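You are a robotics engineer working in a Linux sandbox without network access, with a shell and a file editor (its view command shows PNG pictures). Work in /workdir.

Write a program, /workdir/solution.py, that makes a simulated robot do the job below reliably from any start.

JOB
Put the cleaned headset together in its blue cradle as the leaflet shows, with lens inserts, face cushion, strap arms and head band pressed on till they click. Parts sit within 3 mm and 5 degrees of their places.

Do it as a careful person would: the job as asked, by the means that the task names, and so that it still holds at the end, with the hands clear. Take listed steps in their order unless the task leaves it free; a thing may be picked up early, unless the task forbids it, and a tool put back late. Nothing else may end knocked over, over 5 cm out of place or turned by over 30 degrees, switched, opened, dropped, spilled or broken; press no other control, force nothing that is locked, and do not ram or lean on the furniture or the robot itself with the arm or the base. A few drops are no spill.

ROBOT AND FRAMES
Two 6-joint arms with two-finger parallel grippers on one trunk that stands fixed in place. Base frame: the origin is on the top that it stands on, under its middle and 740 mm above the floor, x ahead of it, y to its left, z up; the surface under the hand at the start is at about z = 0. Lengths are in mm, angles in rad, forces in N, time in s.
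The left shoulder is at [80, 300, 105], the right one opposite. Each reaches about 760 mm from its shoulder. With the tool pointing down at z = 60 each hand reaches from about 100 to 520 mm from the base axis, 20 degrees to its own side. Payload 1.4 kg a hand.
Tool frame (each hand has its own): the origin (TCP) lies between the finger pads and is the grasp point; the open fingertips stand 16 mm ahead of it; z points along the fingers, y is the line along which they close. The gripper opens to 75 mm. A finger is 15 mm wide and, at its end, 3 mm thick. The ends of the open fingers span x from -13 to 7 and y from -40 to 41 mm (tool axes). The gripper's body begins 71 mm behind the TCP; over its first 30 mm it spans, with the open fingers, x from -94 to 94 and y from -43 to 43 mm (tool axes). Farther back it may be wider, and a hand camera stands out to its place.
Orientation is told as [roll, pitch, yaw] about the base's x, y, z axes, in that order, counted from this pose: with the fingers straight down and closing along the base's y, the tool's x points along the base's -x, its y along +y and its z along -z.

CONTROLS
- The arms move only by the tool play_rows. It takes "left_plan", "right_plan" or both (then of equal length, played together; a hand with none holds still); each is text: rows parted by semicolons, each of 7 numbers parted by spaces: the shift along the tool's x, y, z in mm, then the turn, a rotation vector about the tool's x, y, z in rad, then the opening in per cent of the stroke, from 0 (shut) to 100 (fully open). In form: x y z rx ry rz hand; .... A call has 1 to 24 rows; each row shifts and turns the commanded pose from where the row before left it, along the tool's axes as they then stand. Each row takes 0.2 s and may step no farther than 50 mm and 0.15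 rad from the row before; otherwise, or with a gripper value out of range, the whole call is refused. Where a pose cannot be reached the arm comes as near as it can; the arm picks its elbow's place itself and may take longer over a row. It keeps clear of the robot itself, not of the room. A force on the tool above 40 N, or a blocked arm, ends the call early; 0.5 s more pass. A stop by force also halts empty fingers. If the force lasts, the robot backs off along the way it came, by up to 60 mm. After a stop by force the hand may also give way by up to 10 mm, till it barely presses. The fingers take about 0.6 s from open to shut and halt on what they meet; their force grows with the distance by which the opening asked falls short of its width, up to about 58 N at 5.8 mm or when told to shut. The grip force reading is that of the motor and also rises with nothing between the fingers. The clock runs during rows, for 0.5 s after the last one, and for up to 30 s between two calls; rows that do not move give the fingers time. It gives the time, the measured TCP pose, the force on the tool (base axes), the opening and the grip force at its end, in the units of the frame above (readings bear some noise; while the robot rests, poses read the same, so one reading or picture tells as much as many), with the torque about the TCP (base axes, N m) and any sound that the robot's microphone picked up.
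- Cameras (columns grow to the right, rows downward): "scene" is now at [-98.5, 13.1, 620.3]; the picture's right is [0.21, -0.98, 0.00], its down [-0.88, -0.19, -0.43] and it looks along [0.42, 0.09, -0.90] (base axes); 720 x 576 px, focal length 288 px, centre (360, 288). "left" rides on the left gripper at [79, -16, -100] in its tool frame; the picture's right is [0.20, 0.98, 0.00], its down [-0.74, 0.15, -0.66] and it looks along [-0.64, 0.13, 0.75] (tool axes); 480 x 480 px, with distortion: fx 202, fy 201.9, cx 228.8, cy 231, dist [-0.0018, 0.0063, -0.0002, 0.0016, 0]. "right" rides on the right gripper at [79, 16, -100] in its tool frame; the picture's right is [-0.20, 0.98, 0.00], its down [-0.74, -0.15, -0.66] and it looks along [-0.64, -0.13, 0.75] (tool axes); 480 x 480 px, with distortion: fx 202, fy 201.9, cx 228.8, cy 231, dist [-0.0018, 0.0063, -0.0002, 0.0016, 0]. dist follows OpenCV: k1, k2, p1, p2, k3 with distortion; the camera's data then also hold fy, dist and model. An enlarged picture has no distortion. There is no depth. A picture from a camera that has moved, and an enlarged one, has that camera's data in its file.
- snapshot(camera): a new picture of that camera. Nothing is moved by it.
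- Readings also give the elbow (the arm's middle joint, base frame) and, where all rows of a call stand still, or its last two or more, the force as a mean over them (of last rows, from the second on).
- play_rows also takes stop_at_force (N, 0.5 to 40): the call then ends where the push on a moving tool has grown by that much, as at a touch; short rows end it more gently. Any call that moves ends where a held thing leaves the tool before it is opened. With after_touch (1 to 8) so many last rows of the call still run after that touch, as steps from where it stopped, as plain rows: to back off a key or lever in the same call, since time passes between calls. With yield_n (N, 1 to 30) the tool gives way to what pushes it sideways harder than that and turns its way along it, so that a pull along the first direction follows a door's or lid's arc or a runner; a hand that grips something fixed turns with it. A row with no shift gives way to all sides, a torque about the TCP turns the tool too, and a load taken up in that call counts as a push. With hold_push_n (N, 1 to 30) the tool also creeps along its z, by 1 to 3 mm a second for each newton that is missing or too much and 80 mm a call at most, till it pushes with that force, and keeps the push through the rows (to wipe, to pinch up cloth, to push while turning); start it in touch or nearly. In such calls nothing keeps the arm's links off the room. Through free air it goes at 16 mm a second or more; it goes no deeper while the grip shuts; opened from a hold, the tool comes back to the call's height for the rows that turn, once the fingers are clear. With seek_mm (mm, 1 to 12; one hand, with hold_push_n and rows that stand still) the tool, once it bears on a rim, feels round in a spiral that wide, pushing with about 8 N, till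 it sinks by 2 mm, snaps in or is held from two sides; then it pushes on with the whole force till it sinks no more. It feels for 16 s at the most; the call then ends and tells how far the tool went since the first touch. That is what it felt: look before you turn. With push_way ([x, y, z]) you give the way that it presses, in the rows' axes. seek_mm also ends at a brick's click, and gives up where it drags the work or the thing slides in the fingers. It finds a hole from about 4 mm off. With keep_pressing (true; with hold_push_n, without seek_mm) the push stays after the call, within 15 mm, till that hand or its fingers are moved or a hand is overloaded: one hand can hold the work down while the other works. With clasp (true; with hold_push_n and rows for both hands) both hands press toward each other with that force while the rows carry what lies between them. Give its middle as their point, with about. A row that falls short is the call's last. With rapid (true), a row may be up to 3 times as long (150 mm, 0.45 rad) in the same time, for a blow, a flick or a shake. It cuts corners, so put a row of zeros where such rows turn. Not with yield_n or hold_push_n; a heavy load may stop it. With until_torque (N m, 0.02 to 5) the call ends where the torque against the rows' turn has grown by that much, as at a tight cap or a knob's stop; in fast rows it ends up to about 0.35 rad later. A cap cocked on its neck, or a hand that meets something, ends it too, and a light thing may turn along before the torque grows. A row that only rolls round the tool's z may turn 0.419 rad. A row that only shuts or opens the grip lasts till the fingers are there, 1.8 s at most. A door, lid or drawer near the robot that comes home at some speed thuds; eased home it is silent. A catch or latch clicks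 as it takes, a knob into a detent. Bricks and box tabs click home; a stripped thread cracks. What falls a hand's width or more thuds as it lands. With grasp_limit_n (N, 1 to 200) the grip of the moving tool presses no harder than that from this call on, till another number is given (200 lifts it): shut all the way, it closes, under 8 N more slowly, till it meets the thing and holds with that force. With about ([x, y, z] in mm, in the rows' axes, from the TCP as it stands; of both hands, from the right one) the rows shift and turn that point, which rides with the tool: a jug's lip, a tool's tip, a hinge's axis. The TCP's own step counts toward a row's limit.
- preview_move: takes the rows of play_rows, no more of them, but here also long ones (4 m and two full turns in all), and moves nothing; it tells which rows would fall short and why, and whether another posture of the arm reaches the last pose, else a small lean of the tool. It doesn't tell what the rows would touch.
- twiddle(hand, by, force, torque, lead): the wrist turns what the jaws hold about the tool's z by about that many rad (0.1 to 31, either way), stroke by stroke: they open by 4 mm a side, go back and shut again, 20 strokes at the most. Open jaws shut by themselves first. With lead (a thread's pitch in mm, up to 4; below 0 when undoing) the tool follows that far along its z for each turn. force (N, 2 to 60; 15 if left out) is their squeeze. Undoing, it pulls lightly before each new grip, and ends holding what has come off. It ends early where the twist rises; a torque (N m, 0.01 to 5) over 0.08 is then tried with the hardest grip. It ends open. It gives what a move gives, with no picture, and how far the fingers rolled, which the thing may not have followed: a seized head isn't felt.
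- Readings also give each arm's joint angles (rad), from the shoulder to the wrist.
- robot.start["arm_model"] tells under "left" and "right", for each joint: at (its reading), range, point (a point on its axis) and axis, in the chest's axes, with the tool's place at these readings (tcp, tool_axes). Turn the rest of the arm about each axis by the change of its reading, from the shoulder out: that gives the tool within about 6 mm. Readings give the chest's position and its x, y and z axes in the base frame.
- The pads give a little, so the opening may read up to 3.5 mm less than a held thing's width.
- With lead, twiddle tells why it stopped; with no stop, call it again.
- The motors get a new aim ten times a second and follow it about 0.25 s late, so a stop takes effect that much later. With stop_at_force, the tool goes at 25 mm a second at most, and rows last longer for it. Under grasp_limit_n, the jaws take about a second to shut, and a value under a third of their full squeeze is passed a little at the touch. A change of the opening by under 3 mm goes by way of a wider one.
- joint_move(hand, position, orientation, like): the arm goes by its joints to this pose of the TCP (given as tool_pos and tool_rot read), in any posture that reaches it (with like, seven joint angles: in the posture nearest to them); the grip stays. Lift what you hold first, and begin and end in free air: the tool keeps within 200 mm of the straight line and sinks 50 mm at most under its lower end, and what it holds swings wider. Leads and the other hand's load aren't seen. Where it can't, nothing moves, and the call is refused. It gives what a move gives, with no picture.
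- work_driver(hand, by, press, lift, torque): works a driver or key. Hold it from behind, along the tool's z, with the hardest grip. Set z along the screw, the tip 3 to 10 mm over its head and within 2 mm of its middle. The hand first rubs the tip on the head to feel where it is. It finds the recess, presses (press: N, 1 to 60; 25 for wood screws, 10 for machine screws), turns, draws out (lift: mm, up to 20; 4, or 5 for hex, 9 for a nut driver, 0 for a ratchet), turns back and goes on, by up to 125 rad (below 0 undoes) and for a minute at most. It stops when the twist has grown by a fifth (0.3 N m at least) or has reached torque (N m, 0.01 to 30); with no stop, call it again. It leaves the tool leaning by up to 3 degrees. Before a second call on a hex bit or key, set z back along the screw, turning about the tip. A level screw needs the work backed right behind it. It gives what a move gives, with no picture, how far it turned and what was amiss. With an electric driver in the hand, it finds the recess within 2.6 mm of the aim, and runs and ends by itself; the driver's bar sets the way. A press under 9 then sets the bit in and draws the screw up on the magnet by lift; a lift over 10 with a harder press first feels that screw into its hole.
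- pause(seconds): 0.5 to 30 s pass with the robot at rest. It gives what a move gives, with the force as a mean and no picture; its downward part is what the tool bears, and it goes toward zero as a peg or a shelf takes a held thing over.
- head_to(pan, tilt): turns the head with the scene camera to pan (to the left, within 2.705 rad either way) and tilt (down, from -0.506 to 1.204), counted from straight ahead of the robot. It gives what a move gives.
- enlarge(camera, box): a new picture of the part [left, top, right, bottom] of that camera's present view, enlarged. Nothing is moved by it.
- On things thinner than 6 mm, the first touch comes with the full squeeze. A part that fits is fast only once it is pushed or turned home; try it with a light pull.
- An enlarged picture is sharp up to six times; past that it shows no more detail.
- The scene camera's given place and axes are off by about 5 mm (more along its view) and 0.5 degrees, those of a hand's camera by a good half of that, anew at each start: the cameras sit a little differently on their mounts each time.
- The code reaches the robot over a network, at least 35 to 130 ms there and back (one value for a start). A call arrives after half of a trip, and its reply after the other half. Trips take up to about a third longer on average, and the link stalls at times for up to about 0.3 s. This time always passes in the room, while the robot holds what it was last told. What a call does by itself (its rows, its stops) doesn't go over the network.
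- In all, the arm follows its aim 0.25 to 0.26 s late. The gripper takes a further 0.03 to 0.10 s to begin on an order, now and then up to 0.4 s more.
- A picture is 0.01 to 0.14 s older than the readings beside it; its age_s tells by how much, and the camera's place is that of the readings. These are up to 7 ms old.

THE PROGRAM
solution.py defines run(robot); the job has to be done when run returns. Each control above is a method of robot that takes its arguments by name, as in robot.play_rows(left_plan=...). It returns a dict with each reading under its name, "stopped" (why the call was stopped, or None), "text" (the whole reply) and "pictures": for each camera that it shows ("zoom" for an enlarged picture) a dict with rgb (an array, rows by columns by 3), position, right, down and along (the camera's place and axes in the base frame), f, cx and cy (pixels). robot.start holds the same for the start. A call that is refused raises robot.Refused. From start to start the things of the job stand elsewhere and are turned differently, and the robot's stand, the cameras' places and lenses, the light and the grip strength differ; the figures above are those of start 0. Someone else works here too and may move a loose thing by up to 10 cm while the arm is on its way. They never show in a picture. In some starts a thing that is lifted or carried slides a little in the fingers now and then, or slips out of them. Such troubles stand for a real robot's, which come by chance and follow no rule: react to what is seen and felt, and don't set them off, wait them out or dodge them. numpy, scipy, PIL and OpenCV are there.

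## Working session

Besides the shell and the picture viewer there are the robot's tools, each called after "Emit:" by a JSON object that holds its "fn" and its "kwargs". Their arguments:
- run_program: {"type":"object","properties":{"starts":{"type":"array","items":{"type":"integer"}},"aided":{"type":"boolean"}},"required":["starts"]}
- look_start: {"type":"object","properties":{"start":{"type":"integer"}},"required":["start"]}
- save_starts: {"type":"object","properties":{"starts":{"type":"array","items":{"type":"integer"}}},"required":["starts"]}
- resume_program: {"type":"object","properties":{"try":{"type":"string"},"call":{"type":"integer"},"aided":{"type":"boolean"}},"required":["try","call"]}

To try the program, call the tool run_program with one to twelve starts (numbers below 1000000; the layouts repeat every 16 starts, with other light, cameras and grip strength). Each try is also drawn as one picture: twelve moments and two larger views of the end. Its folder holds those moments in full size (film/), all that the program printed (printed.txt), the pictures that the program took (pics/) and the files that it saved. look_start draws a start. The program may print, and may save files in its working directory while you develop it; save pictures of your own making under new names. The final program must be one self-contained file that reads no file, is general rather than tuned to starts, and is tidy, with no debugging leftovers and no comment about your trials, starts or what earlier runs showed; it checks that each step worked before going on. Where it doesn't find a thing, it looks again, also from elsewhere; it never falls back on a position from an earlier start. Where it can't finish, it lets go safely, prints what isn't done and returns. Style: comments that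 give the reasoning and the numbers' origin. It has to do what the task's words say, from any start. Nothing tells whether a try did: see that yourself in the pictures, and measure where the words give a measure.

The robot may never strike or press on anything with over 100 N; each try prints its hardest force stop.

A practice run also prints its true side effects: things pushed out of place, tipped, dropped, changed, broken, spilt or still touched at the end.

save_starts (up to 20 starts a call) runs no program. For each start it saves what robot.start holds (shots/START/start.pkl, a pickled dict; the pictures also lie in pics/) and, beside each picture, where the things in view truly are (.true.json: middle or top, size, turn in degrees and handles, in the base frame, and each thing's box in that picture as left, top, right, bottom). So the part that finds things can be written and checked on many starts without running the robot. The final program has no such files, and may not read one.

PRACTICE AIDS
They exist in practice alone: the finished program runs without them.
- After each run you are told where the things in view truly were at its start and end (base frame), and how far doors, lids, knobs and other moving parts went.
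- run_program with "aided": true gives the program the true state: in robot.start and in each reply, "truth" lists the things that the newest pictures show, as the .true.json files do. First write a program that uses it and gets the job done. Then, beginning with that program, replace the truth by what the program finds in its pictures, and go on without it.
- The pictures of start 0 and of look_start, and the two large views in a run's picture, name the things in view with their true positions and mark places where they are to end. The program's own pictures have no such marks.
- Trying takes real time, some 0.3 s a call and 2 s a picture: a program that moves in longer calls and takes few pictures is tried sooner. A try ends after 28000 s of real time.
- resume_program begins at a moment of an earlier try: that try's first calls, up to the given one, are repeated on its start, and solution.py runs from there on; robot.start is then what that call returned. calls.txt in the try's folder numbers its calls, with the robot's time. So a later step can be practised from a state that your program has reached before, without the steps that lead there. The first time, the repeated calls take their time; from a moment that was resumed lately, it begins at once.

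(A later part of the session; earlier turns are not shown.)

```bash
cd /workdir && cat src/75_scene.py src/70_find.py
```

```text
# ---------------------------------------------------------------------------
# The scene: what is known to be where, and the looks that tell it
# ---------------------------------------------------------------------------

GOOD = 0.65  # share of an outline on edges: a right fit has 0.8 or more, a wrong one 0.55 or less
SURE = 0.8  # asked of a part that is searched for: among many tries, a wrong fit can reach 0.75
EXPOSED = 0.5  # with less of a thing in sight, a fit proves nothing


class Scene:
    """An eye is an arm, for the camera on its hand, or None for the head's."""

    def __init__(self, robot):
        self.robot = robot
        self.arms = [Arm(robot, side) for side in SIDES]
        self.head = Frame(np.eye(4), Frame(camera_pose(robot.start["pictures"]["scene"])))
        plate = cradle_shape().surface(200)
        self.cradle = Thing("cradle", cradle_shape(), None,
                            [("blue", plate[(np.abs(plate[:, :2]) > [88, 50]).any(1)]),
                             ("black", level(rounded(68, 34, 20, 6), PLATE))], (0, np.pi))
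        self.visor = Thing("headset visor", visor_shape(), self.cradle)
        self.leaflet, self.rack = Thing("leaflet", leaflet_shape(12)), Thing("slotted block", rack_shape())
        self.parts = make_parts(self.visor)
        self.known = []
        self.bare = np.zeros(TABLE.shape[:2], bool)  # where the head has seen bare wood

    def group(self, thing):
        """A thing with all that rides on it."""
        return [other for other in [self.cradle, self.visor, self.rack] + self.parts if thing in other.lineage()]

    def loose(self):
        return [thing for thing in self.known if thing.parent is None and thing not in (self.cradle, self.leaflet)]

    def missing(self):
        """Large and tall parts come first: once found they are masked, and no smaller one is taken for them."""
        return [part for part in self.parts[::-1] if part not in self.known]

    def forget(self, part):
        self.known = [thing for thing in self.known if thing is not part]
        part.ride(None)
        part.last_seen, part.askew = part.world[:2, 3], False

    def taken(self, part, T):
        """Whether another part of the same kind is at this pose already."""
        return any(other.name == part.name and other is not part and norm(other.world[:3, 3] - T[:3, 3]) < 35
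                   for other in self.known)

    def seats_under(self, part):
        """The seat, if any, on whose guides a loose part stands."""
        mates = apply(part.world, part.mates)
        return [seat for seat in part.seats
                if min(norm(mates - apply(seat.world @ turn, part.mates)).max() for turn in part.turns) < 5]

    def free_seats(self, part):
        return self.seats_under(part) or [seat for seat in part.seats if not self.taken(part, seat.world)]

    def free_slots(self, part):
        slots = SLOTS if part.name == "strap arm" and self.rack in self.known else []
        return [place for place in (Place(pose(slot), self.rack, 22) for slot in slots) if not self.taken(part, place.world)]

    def perches(self, part):
        """The poses in which a loose part can stand off the table: on the catch of a free seat, or in a free slot."""
        return ([raised(seat.world, 1) for seat in part.seats if not self.taken(part, seat.world)]
                + [slot.world for slot in self.free_slots(part)])

    def play(self, thing, doubt):
        """How a loose thing may differ from where it was seen. On a perch it can also lean and sit higher."""
        turn = max(doubt / 60, 0.04)
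        if thing.askew:
            return spread(doubt, 1.5 * turn, pose(thing.cloud.mean(0)))
        if thing.corners()[:, 2].min() > 4:
            return spread(np.array([doubt, doubt, 1]), np.array([0.05, 0.05, turn]))
        return level_spread(thing, doubt, turn)

    def view(self, eye, things=(), margin=0):
        """A picture, enlarged round these things with a margin in mm."""
        name, camera = (eye.side, eye.camera) if eye else ("scene", self.head)
        plain = View(self.robot.start["pictures"][name], camera)
        low, high = np.zeros(2), plain.size
        if things:
            points = np.vstack([thing.corners() for thing in things])
            pixels = np.clip(plain.pixels(points), 0, plain.size)
            margin *= plain.f / norm(points.mean(0) - camera.world[:3, 3])
            # Keep the picture's own proportions, and enlarge no more than five times.
            half = plain.size * np.clip((np.ptp(pixels, axis=0) / 2 + margin) / plain.size, 0.1, 0.5).max()
            middle = np.clip((pixels.min(0) + pixels.max(0)) / 2, half, plain.size - half)
            low, high = middle - half, middle + half
        reply = self.robot.enlarge(camera=name, box=[int(round(v)) for v in (*low, *high)])
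        for arm in self.arms:
            arm.listen(reply)
        spheres = np.vstack([BODY - [0, 0, 0, 24]] + [arm.spheres() + [0, 0, 0, 4] for arm in self.arms if arm is not eye])
        return View(reply["pictures"]["zoom"], camera, self.known + ([eye.gripper] if eye else []), spheres)

    def calibrate(self, arm):
        """Find where the hand's camera really sits, from the open fingers in its picture."""
        pairs = [(self.view(arm), arm.gripper)]
        Fit({arm.camera: spread(2.5, 0.005)}).rough(pairs).fine(pairs)

    # ----- finding things

    def confirm(self, eye, thing, guesses, doubt):
        """Try these poses on an enlarged picture and keep the best. Tells whether one fits, or None if it is hidden."""
        shapes, before = self.group(thing), thing.local
        thing.local = guesses[0]
        view = self.view(eye, shapes, 15 + 2 * doubt)
        view.things += [shape for shape in shapes if shape not in view.things]
        pairs, results = [(view, shape) for shape in shapes], []
        riders = {shape: self.play(shape, 1) for shape in shapes[1:] if shape in self.parts}  # straps rattle in the rack
        for guess in guesses if view.exposure(thing) > EXPOSED else []:
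            thing.local = guess
            free = {thing: self.play(thing, doubt)}
            if eye:
                free[eye.tool] = spread(4, 0.015)
            elif thing is self.cradle:  # its known size and level plate also tell the head's true height and tilt
                free[self.head] = spread(np.array([4, 4, 8]), 0.008)
            fit = Fit({**free, **riders})
            Fit(free).rough(pairs, view.things)
            for rider, play in riders.items():
                Fit({rider: play}).rough([(view, rider)], view.things)
            fit.fine(pairs)
            sound = view.exposure(thing) > EXPOSED - 0.1 and all(
                fit.share([(view, shape)]) > (GOOD if shape in riders else 0.4) and not self.taken(shape, shape.world)
                for shape in shapes)
            results.append((fit.share(pairs) * sound, fit.poses()))
            fit.restore()
        thing.local = before
        if not results:
            return None
        share, poses = max(results, key=lambda result: result[0])
        if share <= (SURE if thing in self.missing() else GOOD):
            return False
        fit.restore(poses)
        self.known += [shape for shape in shapes if shape not in self.known]
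        for shape in shapes:  # a hand's camera may point 2 degrees wrong
            distance = norm(shape.world[:3, 3] - view.camera.world[:3, 3])
            shape.doubt = max(8 if shape.askew else 2, 0.035 * distance if eye else 0)
        if eye:
            eye.trust_sight()
        return True

    def covered(self, eye):
        """What a search leaves out of a picture. The rack is no bother, being of the table's own wood."""
        return [thing for thing in self.known if thing is not self.rack] + ([eye.gripper] if eye else [])

    def search(self, eye, view, thing):
        """Try the four places on the table where the picture looks most like the thing."""
        found = [(score, T, rest) for rest in thing.rests for score, T in candidates(
            view, [(colour, apply(rest, points)) for colour, points in thing.marks], self.covered(eye))]
        return any(self.confirm(eye, thing, [T @ pose(turn=a * Z) @ rest for a in thing.mixups], 8)
                   for _, T, rest in sorted(found, key=lambda one: -one[0])[:4])

    def search_rack(self, eye, view):
        """The rack hardly shows, so it is found by the missing straps that stand in it."""
        straps = [part for part in self.missing() if part.name == "strap arm"]
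        for strap, slot in zip(straps, SLOTS):
            strap.parent, strap.local = self.rack, pose(slot)
        self.rack.marks = [(colour, apply(strap.local, points)) for strap in straps for colour, points in strap.marks]
        self.rack.mixups = np.arange(12) * np.pi / 6 if len(straps) == 1 else (0,)
        found = self.search(eye, view, self.rack)
        for strap in straps:
            strap.ride(None)
        return found

    def search_fallen(self, eye, view, part):
        """Try poses at any tilt, each let down along the line of sight till it touches the table or a thing."""
        tree, guesses = cKDTree(np.vstack([apply(thing.world, thing.cloud) for thing in self.known])), []
        for T in tumbles(view, part, self.covered(eye)):
            sight = T[:3, 3] - view.camera.world[:3, 3]
            shifts = np.outer(np.arange(0, 41, 2), sight / max(-sight[2], 50))
            gaps = tree.query(apply(T, part.spheres[:, :3]) + shifts[:, None], distance_upper_bound=3)[0]
            guesses.append(pose(shifts[np.r_[(gaps[:-1] < 3).any(1), True].argmax()]) @ T)
        part.askew = True
        part.askew = bool(guesses and self.confirm(eye, part, guesses, 6))

    def look_round(self, eye):
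        """Search one picture for all that is missing."""
        view = self.view(eye)
        if not eye:
            self.bare |= laid_flat(view, colours(view)["wood"], 0) > 0.5
        if self.cradle not in self.known:  # it comes first, since the head is set right on it
            if eye or not self.search(eye, view, self.cradle):
                return
            self.find_leaflet(view)
        for part in self.missing():
            near = [T for T in self.perches(part) if norm(T[:2, 3] - part.last_seen) < 120]
            found = (part in self.known or any(self.confirm(eye, part, [T], 3) for T in near)
                     or part.name == "strap arm" and self.search_rack(eye, view) or self.search(eye, view, part))
            if not found and np.isfinite(part.last_seen).all():
                self.search_fallen(eye, view, part)

    def find_leaflet(self, view):
        """The leaflet stands behind the cradle and faces the same way.

        It is kept with a margin, so that no strip of its white is left unmasked to pass for a strap.
        """
        sheet = Thing("leaflet", leaflet_shape())
        sheet.local, pairs = self.cradle.world @ pose(190 * Y), [(view, sheet)]
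        Fit({sheet: spread(np.array([55, 28, 0.1]), np.array([0.002, 0.002, 0.05]))}).rough(pairs).fine(pairs)
        self.leaflet.local = sheet.local
        self.known.append(self.leaflet)

    def review(self):
        """See whether the loose parts are still where they were: someone else works here too."""
        for thing in self.loose():
            if thing is not self.rack and self.confirm(None, thing, [thing.local], 3) is False:
                self.forget(thing)

    # ----- measuring a hand against the things

    def feel(self, arm, view=None):
        """Measure how the held part lies in the fingers, from a picture of its own unless one is given.

        It can slide along the pads and turn about their axis, but mostly it stays put. So that an edge
        behind it is not taken for a slide, a new pose has to fit clearly better than the old one.
        """
        part = arm.held
        pairs, results = [(view or self.view(arm, [part], 20), part)], []
        for slide, handicap in ((0.1, 0 if view else 0.1), (1.5, 0.05), (6, 0.1)):
            if results and max(results)[0] > 0.93 - handicap:
                break
            play = spread(np.array([slide, min(slide, 1), slide]), np.minimum(slide / 50, [0.025, 1, 0.025]),
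                          inv(part.local) @ pose(PAD))
            fit = Fit({part: play}).rough(pairs, [arm.gripper]).fine(pairs)
            results.append((fit.share(pairs) - handicap, slide, fit.share(pairs), part.local))
            fit.restore()
        *_, share, lie = max(results)
        if share < GOOD:
            raise Setback(f"the {part.name} cannot be made out in the fingers")
        part.local = lie

    def sight(self, arm, target, doubt, cross=False):
        """Correct the hand's pose, doubtful by so many mm, from the target and its neighbours in the hand's picture.

        With cross, or if the hand sees little of the target, the head's picture of the held part counts too.
        """
        shapes, held = self.group(target), [arm.held] if arm.held else []
        margin = 12 + 3 * max(doubt, target.doubt)
        near = self.view(arm, shapes + held, margin)
        fars = [self.view(None, shapes + held, margin)] if held and (cross or near.exposure(target) < 0.2) else []
        if held:
            self.feel(arm, near)
        around = [thing for thing in self.known if thing not in held + [self.leaflet] and near.exposure(thing) > 0.05]
        telling = [(near, thing) for thing in around] + [(far, arm.held) for far in fars]  # these move with the hand
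        pairs = telling + [(far, shape) for far in fars for shape in shapes]
        free = {thing: self.play(thing, thing.doubt) for thing in around if thing in self.loose()}
        free[self.visor] = level_spread(self.visor, 0.2, 0.003)  # it has a little play in the cradle
        free[self.head] = spread(0.3, 0.0005)
        if fars:
            pairs.append((near, arm.held))
            free[arm.held] = spread(0.3, 0.004)
        for slack in (doubt, 2 * doubt + 2):
            tool = {arm.tool: spread(slack, slack / 250)}
            fit = Fit({**tool, **free})
            Fit(tool).rough(telling, held + [arm.gripper])
            if target in free:
                Fit({target: self.play(target, max(slack, target.doubt))}).rough([(near, target)], near.things)
            if fit.fine(pairs).share([pair for pair in telling if pair[1] in shapes + held]) > GOOD:
                target.doubt = 2
                return arm.trust_sight()
            fit.restore()
        if target in self.parts:
            self.forget(target)
        raise Setback(f"the {target.name} is not seen where it should be")


# ---------------------------------------------------------------------------
# Finding: where in a picture a thing may be, by its colours and shape
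# ---------------------------------------------------------------------------

CELL, RIM = 4, 35  # maps of the table have cells of 4 mm, and a rim of cells as wide as half the longest thing
TABLE = np.stack(np.meshgrid(*(np.arange(low - RIM * CELL, high + RIM * CELL, CELL)
                               for low, high in ((-40, 640), (-720, 720))), indexing="ij"), -1)  # all that is in reach
AROUND = {"orange": 41, "blue": 101, "black": 17, "grey": 11, "white": 17}  # cells: a few times a thing's thickness


def colours(view):
    """How much each pixel looks like each material, from 0 to 1.

    Colours are ratios to the table's wood, which cancels the light and the camera's cast. In logarithms,
    red over green is +0.4 on the lens rings and -0.5 on the cradle; blue over red is +0.6 on all grey
    things; brightness is -0.6 on the cushion, about 0 on the spacer and +0.3 or more on straps and band.
    """
    def ramp(values, none, full):
        return np.clip((values - none) / (full - none), 0, 1)

    r, g, b = np.log(view.smooth + 8).transpose(2, 0, 1)
    tones = np.array([r - g, b - r, (r + g + b) / 3])
    wood = tones[1] <= max(-0.2, tones[1].min())
    red, blue, light = tones - np.median(tones[:, wood], axis=1)[:, None, None]
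    cradle = ramp(red, -0.3, -0.42) * ramp(blue, 0.6, 0.9)
    grey = ramp(blue, 0.15, 0.5) * (1 - cradle)
    return {"orange": ramp(red, 0.1, 0.3), "blue": cradle, "black": grey * ramp(light, -0.1, -0.45),
            "grey": grey * ramp(light, -0.7, -0.4), "white": grey * ramp(light, -0.25, 0.15),
            "wood": ramp(np.abs(blue), 0.4, 0.25) * ramp(np.abs(red), 0.2, 0.1)}


def laid_flat(view, image, height):
    """An image of the view as a map of the level plane at this height; 0 where that is out of sight."""
    at = view.pixels(np.dstack([TABLE, np.full(TABLE.shape[:2], height)])) - 0.5
    return cv2.remap(np.float32(image), np.float32(np.clip(at, -9, 9999)), None, cv2.INTER_LINEAR)


def candidates(view, marks, covered):
    """The likeliest level poses of a thing with these marks, best first.

    The picture is laid flat at each height of the thing. A pose scores where its marks fall on their
    colour more than their surroundings do. A thing in full sight scores 0.3 or more.
    """
    clear, likeness = 1 - cv2.dilate(view.mask(covered, True), np.ones((5, 5), np.uint8)), colours(view)
    reach = max(norm(points[:, :2]).max() for _, points in marks)
    yaws = np.arange(0, 2 * np.pi, 1.5 * CELL / reach)
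    rows, columns = np.array(TABLE.shape[:2]) - 2 * RIM
    scores = np.zeros((len(yaws), rows, columns), np.float32)
    for colour, points in marks:
        heights, around = np.round(points[:, 2] / 6) * 6, (AROUND[colour],) * 2
        for z in set(heights):
            value, seen = laid_flat(view, likeness[colour] * clear, z), laid_flat(view, clear, z)
            layer = (value - seen * cv2.blur(value, around) / (cv2.blur(seen, around) + 0.01)) / len(points) / len(marks)
            for score, yaw in zip(scores, yaws):
                for i, j, _ in np.round(apply(pose(turn=yaw * Z), points[heights == z]) / CELL).astype(int) + RIM:
                    score += layer[i:i + rows, j:j + columns]
    best, found = scores.max(0), []
    while len(found) < 4 and best.max() > 0.15:
        i, j = np.unravel_index(best.argmax(), best.shape)
        found.append((best[i, j], pose([*TABLE[i + RIM, j + RIM], 0], yaws[scores[:, i, j].argmax()] * Z)))
        best[max(i - 9, 0):i + 10, max(j - 9, 0):j + 10] = 0
    return found


def tumbles(view, part, covered):
    """Up to 40 poses, at any tilt, of a part that fell within 300 mm of where it went missing; best first.

    A pose scores by how much of the part's colour its silhouette covers, less all else that it covers.
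    The best 150 of some thousand guesses each climb on their own. One picture hardly tells the distance,
    so all have their lowest point 40 mm up, from where they are yet to be let down.
    """
    likeness, eye, rng = colours(view)[part.marks[0][0]], view.camera.world[:3, 3], np.random.default_rng(0)
    clear = 1 - cv2.dilate(view.mask(covered, True), np.ones((3, 3), np.uint8))
    around = int(60 * view.f / norm(eye - np.r_[part.last_seen, 0])) + 1  # 60 mm in pixels
    gain = (likeness - 0.4 - 0.6 * cv2.blur(likeness * clear, (around, around))) * clear
    gain[[0, -1]] = gain[:, [0, -1]] = -1
    points, normals = part.mesh.surface(80), part.mesh.normals[part.mesh.by_area(80)]
    middle = points.mean(0)

    def posed(guesses):
        """A guess is where the line of sight through the middle meets the table, and a turn as its travel at 50 mm."""
        R = Rotation.from_rotvec(guesses[:, 2:] / 50).as_matrix()
        turned, ground = (points - middle) @ R.transpose(0, 2, 1), level(guesses[:, :2], 0)
        return R, turned, ground + (eye - ground) * (40 - turned[:, :, 2:].min(1)) / eye[2]

    def scores(guesses):
        R, turned, centres = posed(guesses)
        facing = np.maximum(((eye - centres)[:, None] @ R)[:, 0] @ normals.T, 0) / norm(eye - centres)[:, None]
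        x, y = np.clip(view.pixels(turned + centres[:, None]), 0, view.size - 1).astype(int).T
        return (facing * gain[y, x].T).mean(1)

    near = norm(TABLE - part.last_seen) < 300
    spots = TABLE[near][np.argsort(-laid_flat(view, gain, 0)[near])[:400]]
    places = rng.choice(spots, 9000) + 0.5 * np.ptp(points, axis=0).max() * rng.uniform(-1, 1, (9000, 2))
    guesses = np.c_[places, 50 * Rotation.random(9000, rng).as_rotvec()]
    guesses = guesses[np.argsort(-scores(guesses))[:150]]
    for stride in np.geomspace(10, 1, 14):
        steps = guesses[:, None] + stride * rng.standard_normal((150, 30, 5)) * (np.arange(30) > 0)[:, None]
        guesses = steps[np.arange(150), scores(steps.reshape(-1, 5)).reshape(150, 30).argmax(1)]
    guesses, found = guesses[np.argsort(-scores(guesses))], []
    for R, _, centre, score in zip(*posed(guesses), scores(guesses)):
        T = pose(centre, Rotation.from_matrix(R).as_rotvec()) @ pose(-middle)
        if score > 0.02 and all(norm(apply(T @ turn, points) - apply(other, points)).mean() > 14
                                for other in found for turn in part.turns):
            found.append(T)
    return found[:40]
```

```bash
cd /workdir && cat src/50_arm.py src/60_parts.py src/77_plan.py
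```

```text
# ---------------------------------------------------------------------------
# Driving an arm. Each joint is a spring with friction: it stops short of its
# command by a lag, and beyond that it pushes in proportion.
# ---------------------------------------------------------------------------

STROKE = 75.0
STIFFNESS = np.array([80, 80, 80, 10, 10, 10]) * 1e3  # N mm a rad, from command, reading and force in a press
USUAL_LAG = np.array([7, 16, 19, 21, 19, 16]) * 1e-3
SCATTER = 0.003  # a joint that is moved comes to rest about this far from its aim
LEVERS = np.array([450, 450, 350, 220, 200, 130])  # mm a rad, about the most that each joint moves anything


class Setback(Exception):
    """A step did not come off; the state has to be looked at afresh."""


class Arm:
    def __init__(self, robot, side):
        self.robot, self.side, self.reply = robot, side, robot.start
        self.command, self.opening = self.read_pose(), STROKE
        self.bias = np.zeros(6)  # true joint angles less the read ones
        self.sightings = []  # postures, each with the bias seen there
        self.lag = {1: USUAL_LAG.copy(), -1: -USUAL_LAG}
        self.tool = Frame(self.command)
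        self.camera = Frame(inv(self.command) @ camera_pose(robot.start["pictures"][side]), self.tool)
        self.gripper = Thing("gripper", gripper_shape(STROKE), self.tool)
        self.held, self.latched = None, False
        self.adrift = False  # a call broke off in a tight place, so the commanded pose may be a little different
        self.way_out = None  # in a tight place: the tool pose to withdraw to

    def reading(self, name):
        return self.reply[f"{self.side}_{name}"]

    def read_pose(self):
        return pose(self.reading("tool_pos"), Rotation.from_euler("xyz", self.reading("tool_rot")).as_rotvec()) @ DOWN

    @property
    def q(self):
        return inverse(self.side, self.read_pose()) + self.bias

    @property
    def aim(self):
        return inverse(self.side, self.command) + self.bias

    def spheres(self):
        return arm_spheres(self.side, self.q, hand_spheres(self.side, self.reading("width")))

    def load(self):
        """The hand and what it holds, as spheres in the tool frame."""
        hand = hand_spheres(self.side, max(self.opening, self.reading("width")))
        if not self.held:
            return hand
        return np.vstack([hand, np.c_[apply(self.held.local, self.held.spheres[:, :3]), self.held.spheres[:, 3]]])

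    def take_in(self, reply):
        self.reply = reply
        self.tool.local = forward(self.side, self.q)
        self.gripper.mesh = gripper_shape(self.reading("width"))
        self.listen(reply)

    def listen(self, reply):
        """A catch snaps as it takes and pops as it lets go."""
        heard = str(reply.get("heard"))
        self.latched = "snap" in heard or self.latched and "pop" not in heard

    def trust_sight(self):
        """Keep the difference between the seen and the read pose for the next moves."""
        self.bias = self.bias + inverse(self.side, self.tool.local) - self.q
        self.sightings.append((self.q, self.bias))

    def recall(self, goal):
        """The bias changes with the posture: take it from the sightings nearest to the goal."""
        if self.sightings:
            postures, biases = np.array(self.sightings).transpose(1, 0, 2)
            self.bias = np.average(biases, 0, (norm((postures - goal) * LEVERS) ** 2 + 30 ** 2) ** -2)
            self.tool.local = forward(self.side, self.q)

    def send(self, aims, rest=2, **options):
        """Command these joint angles one after another, in as many rows as their steps need."""
        steps, q0 = [], self.aim
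        for q in aims:
            q = np.clip(q - self.bias, LOWEST + 0.01, HIGHEST - 0.01) + self.bias
            step = twist(inv(forward(self.side, q0)) @ forward(self.side, q))
            count = int(max(norm(step[:3]) / 42, norm(step[3:]) / 0.13)) + 1  # a row may go 50 mm and 0.15 rad
            steps += list(np.linspace(q0, q, count + 1)[1:])
            q0 = q
        steps += [q0] * rest
        for first in range(0, len(steps), 24):
            rows, command = [], self.command
            for q in steps[first:first + 24]:
                row = np.round(twist(inv(command) @ forward(self.side, q - self.bias)), 5)
                command = command @ pose(row[:3], row[3:])
                rows.append(" ".join(f"{v:.5f}" for v in row) + f" {100 * self.opening / STROKE:.1f}")
            try:
                self.take_in(self.robot.play_rows(**{f"{self.side}_plan": ";".join(rows)}, **options))
            except self.robot.Refused as refusal:
                raise Setback(f"{self.side} arm: {refusal}") from None
            self.command = command
            if self.reply["stopped"] or "short by" in self.reply["text"]:
                self.command, self.adrift = self.read_pose(), True
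                if "commanded pose is now the measured one" not in self.reply["text"]:
                    self.anchor()
                raise Setback(f"{self.side} arm: {self.reply['stopped'] or 'a row fell short'}")

    def anchor(self):
        """Make the commanded pose known again after a broken call: rows only tell steps, joint_move tells a pose."""
        with contextlib.suppress(self.robot.Refused):
            self.take_in(self.robot.joint_move(
                hand=self.side, position=self.command[:3, 3].tolist(), like=list(self.reading("joint angles")),
                orientation=Rotation.from_matrix((self.command @ DOWN)[:3, :3]).as_euler("xyz").tolist()))

    def follow(self, path, free=True):
        """Go through these joint angles, each joint commanded ahead by its lag."""
        start, aims, way = self.q, [], np.zeros(6)
        lag = np.clip(self.aim - start, self.lag[-1] / 2, self.lag[1] / 2)  # half way in, friction holds a joint still
        before = start
        for q in path:
            going = np.abs(q - before) > 0.0015
            way = np.where(going, np.sign(q - before), way)
            before = np.where(going, q, before)
            lag = np.where(way > 0, self.lag[1], np.where(way < 0, self.lag[-1], lag))
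            aims.append(before + lag)
        self.send(aims)
        if free:
            left = self.aim - self.q
            for s in BOTH:
                # The lag is known where the joint slid, and at least this large where it stuck.
                known = (way == s) & ((np.abs(self.q - start) > 0.003) | (s * left > s * self.lag[s]))
                seen = s * np.clip(s * left, 0, 2 * USUAL_LAG)
                self.lag[s] = np.where(known, (self.lag[s] + seen) / 2, self.lag[s])

    def line(self, T, step=10, free=True):
        """Move the tool straight to T."""
        start = self.tool.local
        way = twist(inv(start) @ T)
        count = int(max(norm(way[:3]) / step, norm(way[3:]) / 0.06)) + 1
        path = [inverse(self.side, start @ pose(way[:3] * t, way[3:] * t)) for t in np.arange(1, count + 1) / count]
        if min(leeway(q - self.bias) for q in path) < -0.03:
            raise Setback(f"{self.side} arm: out of reach")
        self.follow(path, free)

    def trim(self, T, points, within, tries=6):
        """Bring points of the tool frame to where they lie with the tool at T; tells the miss that is left.

        Every joint that moves adds its scatter, so each try moves only those that gain more than they add.
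        Height counts less than the level miss, and a turn counts as its travel at 25 mm.
        """
        weights = np.r_[np.tile([1, 1, 0.5], len(points)) / np.sqrt(len(points)), [25] * 3]
        for attempt in itertools.count():
            now, q = self.tool.local, self.q
            miss = weights * np.r_[(apply(T, points) - apply(now, points)).ravel(), twist(T @ inv(now))[3:]]
            if norm(miss) < within or attempt == tries:
                return norm(miss)
            frames, axes, _ = joint_frames(self.side, q)
            slopes = weights[:, None] * np.vstack([jacobian(self.side, q, p) for p in apply(now, points)]
                                                  + [np.array([F[:3, :3] @ a for F, a in zip(frames, axes)]).T])
            options = []
            for used in list(itertools.product((0, 1), repeat=6))[1:]:
                part = slopes * used
                change = np.linalg.solve(part.T @ part + 10 * np.eye(6), part.T @ miss)
                options.append((norm(miss - part @ change) ** 2 + SCATTER ** 2 * (part ** 2).sum(), tuple(change)))
            self.follow([q + min(options)[1]])

    def lean(self, force, point):
        """The change of command that makes the tool push with this force at this point."""
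        return jacobian(self.side, self.q, point).T @ force / STIFFNESS

    def grip(self, opening, limit=200):
        self.opening = opening
        self.send([], rest=6, grasp_limit_n=limit)


# ---------------------------------------------------------------------------
# The parts, their places, and the ways to hold them
# ---------------------------------------------------------------------------

FALLEN = np.pi / 2 - 0.032  # a strap or the band on its side rests on one end and on its collar or block


class Grasp:
    """The tool's pose in a part's frame, the width gripped there, and how much it is disliked."""

    def __init__(self, tool, width, cost=0.0):
        self.tool, self.width, self.cost = tool, width, cost
        self.opening = min(width + 14, STROKE)


def grasps(place, acrosses, leans, width, cost=0.0, depth=0.0):
    """The pads at a place or by a depth past it, closing level at these angles from y, the tool leaning forward.

    Upright grasps are liked best: the camera then looks down on the work.
    """
    return [Grasp(pose(place, across * Z) @ DOWN @ pose(turn=-np.radians(lean) * Y) @ pose(depth * Z - PAD), width,
                  cost + abs(lean) / 30) for across in acrosses for lean in leans]


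class Place(Frame):
    """Where a part can be put. entry: how far above it the part first meets its guides."""

    def __init__(self, local, parent=None, entry=0.0):
        super().__init__(local, parent)
        self.entry = entry


class Part(Thing):
    """A part of the headset.

    mates: its points that meet the guides of its seat. turns: about z, after which it looks the same.
    """

    def __init__(self, name, mesh, colour, seats, mates, turns, holds, mixups=(0,)):
        super().__init__(name, mesh, None, [(colour, mesh.surface(90))], mixups)
        self.seats, self.mates, self.holds = seats, np.array(mates, float), holds
        self.turns = [pose(turn=2 * np.pi * k / turns * Z) for k in range(turns)]
        self.spheres = np.c_[mesh.surface(120), np.full(120, 3)]
        self.has_catch = True
        self.seat = None  # set once the part is home
        self.last_seen = np.full(2, np.inf)  # where over the table it went missing


def make_parts(visor):
    """The parts in the leaflet's order. The pads' middle is 8 mm from the fingertips' rim."""
    def seats(top, *places):
        return [Place(pose(place), visor, top - place[2]) for place in places]

    def ring(name, mesh, colour, height, width):
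        holds = grasps((0, 37, 10), [0, np.pi], flat, width)
        for s in BOTH:  # off its middle a ring is pressed on unevenly
            holds += grasps((s * 38, -37, 10), [0, np.pi], flat, width, 3)
        return Part(name, mesh, colour, seats(PIN_TOP, (0, 0, height)), [(s * PIN, 0, 0) for s in BOTH], 1, holds, (0, np.pi))

    def lens():
        # The fingertips stay 4.5 mm above its foot: if they meet the visor first, they take the push off the catch.
        # Their corners reach lower as the tool leans.
        holds = [hold for lean in flat + (-30,)
                 for hold in grasps((0, 0, 12 + abs(lean) / 12), [0], [lean], 46, 2 * (lean == -30))]
        part = Part("lens insert", lens_shape(), "orange", barrels, [(0, 0, 0)], 24, holds)
        part.marks = [("orange", part.cloud[norm(part.cloud[:, :2]) > 18][::10])]
        return part

    def strap():
        holds = grasps((0, 0, 110.5), [np.pi / 2], steep, 6) + grasps((0, 0, 110.5), [0], steep, 22, 1)
        for along, cost in ((110.5, 3), (70, 5)):  # lying flat or on its edge, it is taken with the pads 10 mm up
            holds += grasps((0, 0, along), [np.pi / 2], (70, 90, -90), 6, cost)
            for s in BOTH:
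                holds += grasps((-3.5 * s, 0, along), [0], s * np.array([45, 60, 90]), 22, cost)
        part = Part("strap arm", strap_shape(), "white", sockets, [(0, 0, 0)], 2, holds, (0, np.pi))
        part.rests = [pose([-60, 0, 2.9], FALLEN * Y)]
        return part

    # The wrist cannot point straight down at the height of the straps' tips, so there the tool has to lean.
    flat, steep, fallen = (0, 15, 30, -15), (0, 10, 20, 28, 36, 44, 52, 60), (75, 90, -45, -60, -75, -90)
    barrels = seats(BARREL_TOP, *[(s * BARREL[0], BARREL[1], PLATE) for s in BOTH])
    sockets = seats(PLATE, *[(s * SOCKET, 0, 23) for s in BOTH])
    spacer = ring("spacer frame", spacer_shape(), "grey", PLATE, 7.7)
    spacer.has_catch = False
    cushion = ring("face cushion", cushion_shape(), "black", PLATE + 10, 12.6)
    # The band is the heaviest part, so its block goes deep between the fingers. End to end only its top can be had.
    band = Part("head band", band_shape(), "white", seats(143, (0, 0, 121.5)), [(s * SOCKET, 0, 0) for s in BOTH], 2,
                grasps((0, 0, 80), [0], steep, 33.5, depth=14) + grasps((0, 0, 86.5), [np.pi / 2], steep + fallen, 61.8, 4))
    band.rests.append(pose([0, 45, 14.4], FALLEN * X))
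    return [lens(), lens(), spacer, cushion, strap(), strap(), band]


# ---------------------------------------------------------------------------
# Planning: which arm, which grasp, which way
# ---------------------------------------------------------------------------

WALL = 380  # the wall stands farther than this behind the visor
BACK_OFF = pose(-35 * Z)  # from a grasp to where the fingers are clear of the part
LIFT = 28  # takes a strap out of its slot, which is 22 mm deep
FOLDED = np.array([-0.45, 1.9, 1.3, np.pi / 2, 0])  # an arm without its first joint; the hand is then 175 mm up
STOOPED = np.array([-0.6, 1.97, 1.45, np.pi / 2, 0])  # as high, but its camera sees the table round the arm's own foot
PARKED = np.r_[-0.25, FOLDED]
LOOKOUTS = ([np.r_[first, FOLDED] for first in (0.7, -1.1)] + [np.r_[first, STOOPED] for first in (-0.9, 0, 0.9)]
            + [np.r_[first, FOLDED] for first in (0.2, -0.7)])
DETOUR = 9  # the cost of setting a part down on the way, against that of an awkward grasp


def lifted(q, by):
    """The arm swung up at the shoulder, which unlike a straight lift never runs the wrist into its stop."""
    return q - [0, by, 0, 0, 0, 0]


class Room:
    """What an arm has to keep clear of, with the other arm parked or where it is."""

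    def __init__(self, scene, arm, without=None, parked=False):
        other = scene.arms[arm is scene.arms[0]]
        self.arm, self.side = arm, arm.side
        spheres = arm_spheres(other.side, PARKED if parked else other.q, other.load())
        self.robot = np.vstack([BODY, spheres + [0, 0, 0, 25]])
        self.to_cradle = inv(scene.cradle.world)
        self.headset = np.vstack([apply(thing.world, thing.cloud[::40]) for thing in scene.group(scene.cradle)])
        self.tree = cKDTree(np.vstack([apply(thing.world, thing.cloud) for thing in scene.known if thing is not without]))

    def gaps(self, spheres):
        """Each sphere's distance from the nearest thing. The links come first, as from arm_spheres."""
        centres = spheres[..., :3]
        robot = norm(centres[..., None, :] - self.robot[:, :3]) - self.robot[:, 3]
        robot[..., :len(LINKS), :len(FEET)] = np.inf  # the links stand on a foot
        return np.minimum.reduce([self.tree.query(centres, distance_upper_bound=100)[0], centres[..., 2], robot.min(-1),
                                  WALL - apply(self.to_cradle, centres)[..., 1]]) - spheres[..., 3]

    def handling(self, place, turn, grasp, margin=0.06):
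        """How awkward it is to take up or put down a part at a place; inf if it cannot be done.

        Joints near their ends count, and things near the arm. The margin in rad is for the bias
        that is yet to be seen and for the command's lead.
        """
        tool = place.world @ turn @ grasp.tool
        qs = [inverse(self.side, T) for T in (tool, tool @ BACK_OFF, raised(tool, place.entry + 8))]
        tightest = min(leeway(q - self.arm.bias) for q in qs)
        if tightest < margin:
            return np.inf
        hand = hand_spheres(self.side, grasp.width + 6)
        spheres = np.array([arm_spheres(self.side, q, hand) for q in qs])
        gaps = self.gaps(spheres)
        if gaps.min() < 0:
            return np.inf
        # The fingertips are placed by sight; farther from them an error of angle adds up.
        wanted = np.minimum(1.5 + 0.12 * norm(spheres[0, :, :3] - apply(tool, PAD)), 30)
        strain = max(0, 0.25 - tightest) * 12 + max(0, (wanted - gaps).max()) / 3
        if place.parent:  # a seat is found by sight, so the hand's camera has to see enough of the headset
            seen = apply(inv(raised(tool, place.entry) @ self.arm.camera.local), self.headset)
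            strain += max(0, 4 - 16 * np.mean(np.abs(seen[:, :2]).max(1) < 1.05 * seen[:, 2]))
        return strain

    def best_turn(self, part, place, grasp, margin=0.06):
        return min(((self.handling(place, turn, grasp, margin), turn) for turn in part.turns), key=lambda one: one[0])

    def route(self, start, goal):
        """Joint angles from start to goal: the shortest of some ways up, across and down that keeps 30 mm clear."""
        def folded(q, posture):
            return np.r_[q[0], posture, q[4:]]

        def tucked(q, posture):
            return np.r_[q[0], posture, np.pi / 2, 0]

        def travel(way):
            return norm(np.diff(way, axis=0) * LEVERS)

        postures = [(-0.1, 1.7, 1.25), (-0.45, 1.9, 1.3), (-0.3, 1.5, 1.35), (-0.7, 2.0, 1.2), (-0.7, 1.6, 1.35),
                    (0.1, 1.2, 1.35), (-0.9, 2.3, 1.3)]
        ways = [[start, lifted(start, a), lifted(goal, b), goal] for a, b in itertools.product((0, 0.12, 0.3, 0.5), repeat=2)]
        ways += [[start, lifted(start, a), form(start, p), form(goal, p), lifted(goal, b), goal]
                 for a, b in itertools.product((0, 0.2), repeat=2) for p in postures for form in (folded, tucked)]
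        hand = self.arm.load()
        ends = self.gaps(np.array([arm_spheres(self.side, q, hand) for q in (start, goal)]))
        best = (np.inf, None)
        for way in sorted(ways, key=lambda way: travel(way).sum()):
            if any(leeway(q) < min(0.06, leeway(start), leeway(goal)) for q in way):
                continue
            path = np.vstack([np.linspace(a, b, int(length / 22) + 2)[1:]
                              for a, b, length in zip(way, way[1:], travel(way)) if length > 0] + [goal])
            spheres = np.array([arm_spheres(self.side, q, hand) for q in np.vstack([start, path])])
            # Near its ends the path need only be as clear as they are.
            wanted = np.minimum.reduce([np.full(spheres.shape[:2], 30.0)]
                                       + [gap - 3 + 0.3 * norm(spheres[..., :3] - end[:, :3])
                                          for gap, end in zip(ends, spheres[[0, -1]])])
            short = (wanted - self.gaps(spheres)).max()
            if short <= 0:
                return path
            if short < best[0]:
                best = (short, path)
        if best[0] > 18:
            raise Setback(f"{self.side} arm: no clear way")
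        return best[1]


class Planner:
    def __init__(self, scene):
        self.scene = scene
        self.tries = collections.Counter()  # by arm and grasp, so that a second try is a different one

    def rooms(self, part):
        return {arm: Room(self.scene, arm, part, True) for arm in self.scene.arms}

    def options(self, part, place, rooms):
        """The strain of each arm and grasp that can handle the part at a place."""
        strains = {(arm, grasp): room.best_turn(part, place, grasp)[0] + (grasp.cost + self.tries[arm, grasp]) / 2
                   for arm, room in rooms.items() for grasp in part.holds}
        return {key: strain for key, strain in strains.items() if strain < np.inf}

    def direct(self, part):
        """The cost, arm, grasp and seat of the best way straight to each free seat; with no arm, of a detour."""
        rooms, plans = self.rooms(part), []
        takes = self.options(part, Place(part.world, None, LIFT - 8), rooms)
        for seat in self.scene.free_seats(part):
            puts = self.options(part, seat, rooms)
            ways = [(takes[key] + puts[key], *key, seat) for key in takes if key in puts]
            plans += sorted(ways, key=lambda way: way[0])[:1] + [(DETOUR, None, None, seat)]
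        return plans

    def plan(self, parts):
        """Which of these like parts to take, with which arm and grasp, and where to."""
        plans, stuck = [], []
        for part in parts:
            before, ways, later = part.local, self.direct(part), {}
            for seat in self.scene.free_seats(part):
                part.local = seat.world
                later[seat] = sum(min(way[0] for way in self.direct(other)) for other in parts if other is not part)
                part.local = before
            # Other things being equal, the harder one goes first, while there is more room.
            plans += [(cost + 1.01 * later[seat], part, arm, grasp, seat) for cost, arm, grasp, seat in ways]
        for _, part, arm, grasp, seat in sorted(plans, key=lambda plan: plan[0]):
            if arm:
                return part, arm, grasp, seat
            if part not in stuck and not self.scene.seats_under(part):
                stuck.append(part)
                takes = self.options(part, Place(part.world, None, LIFT - 8), self.rooms(part))
                for arm, grasp in sorted(takes, key=takes.get)[:6]:
                    with contextlib.suppress(Setback):
                        return part, arm, grasp, self.stopover(part, arm, grasp)
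        raise Setback(f"the {parts[0].name} cannot be brought to its place")

    def stops(self, part):
        """Where a part can be set down for a new grip: on bare wood, and a strap also in the rack."""
        scene = self.scene
        # A gap in the wood as narrow as a part is the part itself, or its shadow; the known things are checked below.
        bare = cv2.morphologyEx(np.uint8(scene.bare), cv2.MORPH_CLOSE, np.ones((15, 15), np.uint8))
        inside = cv2.distanceTransform(bare, cv2.DIST_L2, 3) * CELL
        room, places = Room(scene, scene.arms[0], part, True), scene.free_slots(part)
        yaws = np.arange(12 if len(part.turns) < 12 else 1) * np.pi / 6
        for x, y, yaw, rest in itertools.product(range(140, 480, 55), range(-495, 500, 55), yaws, part.rests):
            T = pose([x, y, 0], yaw * Z) @ rest
            points = apply(T, part.spheres[::4, :3])
            i, j = np.round((points[:, :2] - TABLE[0, 0]) / CELL).astype(int).T
            if (inside[i, j].min() > 30 and room.tree.query(points, distance_upper_bound=50)[0].min() > 30
                    and (norm(points[:, None] - BODY[:, :3]) - BODY[:, 3]).min() > 20):
                places.append(Place(T))
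        return places

    def stopover(self, part, arm, grasp):
        """The best place where this arm can set the part down so that either arm can take it on to a seat."""
        rooms, best = self.rooms(part), (np.inf, None)
        onward = sorted([(strain, *key) for seat in self.scene.free_seats(part)
                         for key, strain in self.options(part, seat, rooms).items()], key=lambda one: one[0])[:8]
        for stop in self.stops(part):
            cost = norm(stop.world[:2, 3] - part.world[:2, 3]) / 300
            if cost < best[0]:
                cost += rooms[arm].best_turn(part, stop, grasp)[0]
            for strain, second_arm, second_grasp in onward:
                if cost + strain < best[0]:
                    again = rooms[second_arm].best_turn(part, Place(stop.world, None, LIFT - 8), second_grasp, 0.12)[0]
                    best = min(best, (cost + strain + again, stop), key=lambda one: one[0])
        if not best[1]:
            raise Setback(f"no place to set the {part.name} down")
        return best[1]
```

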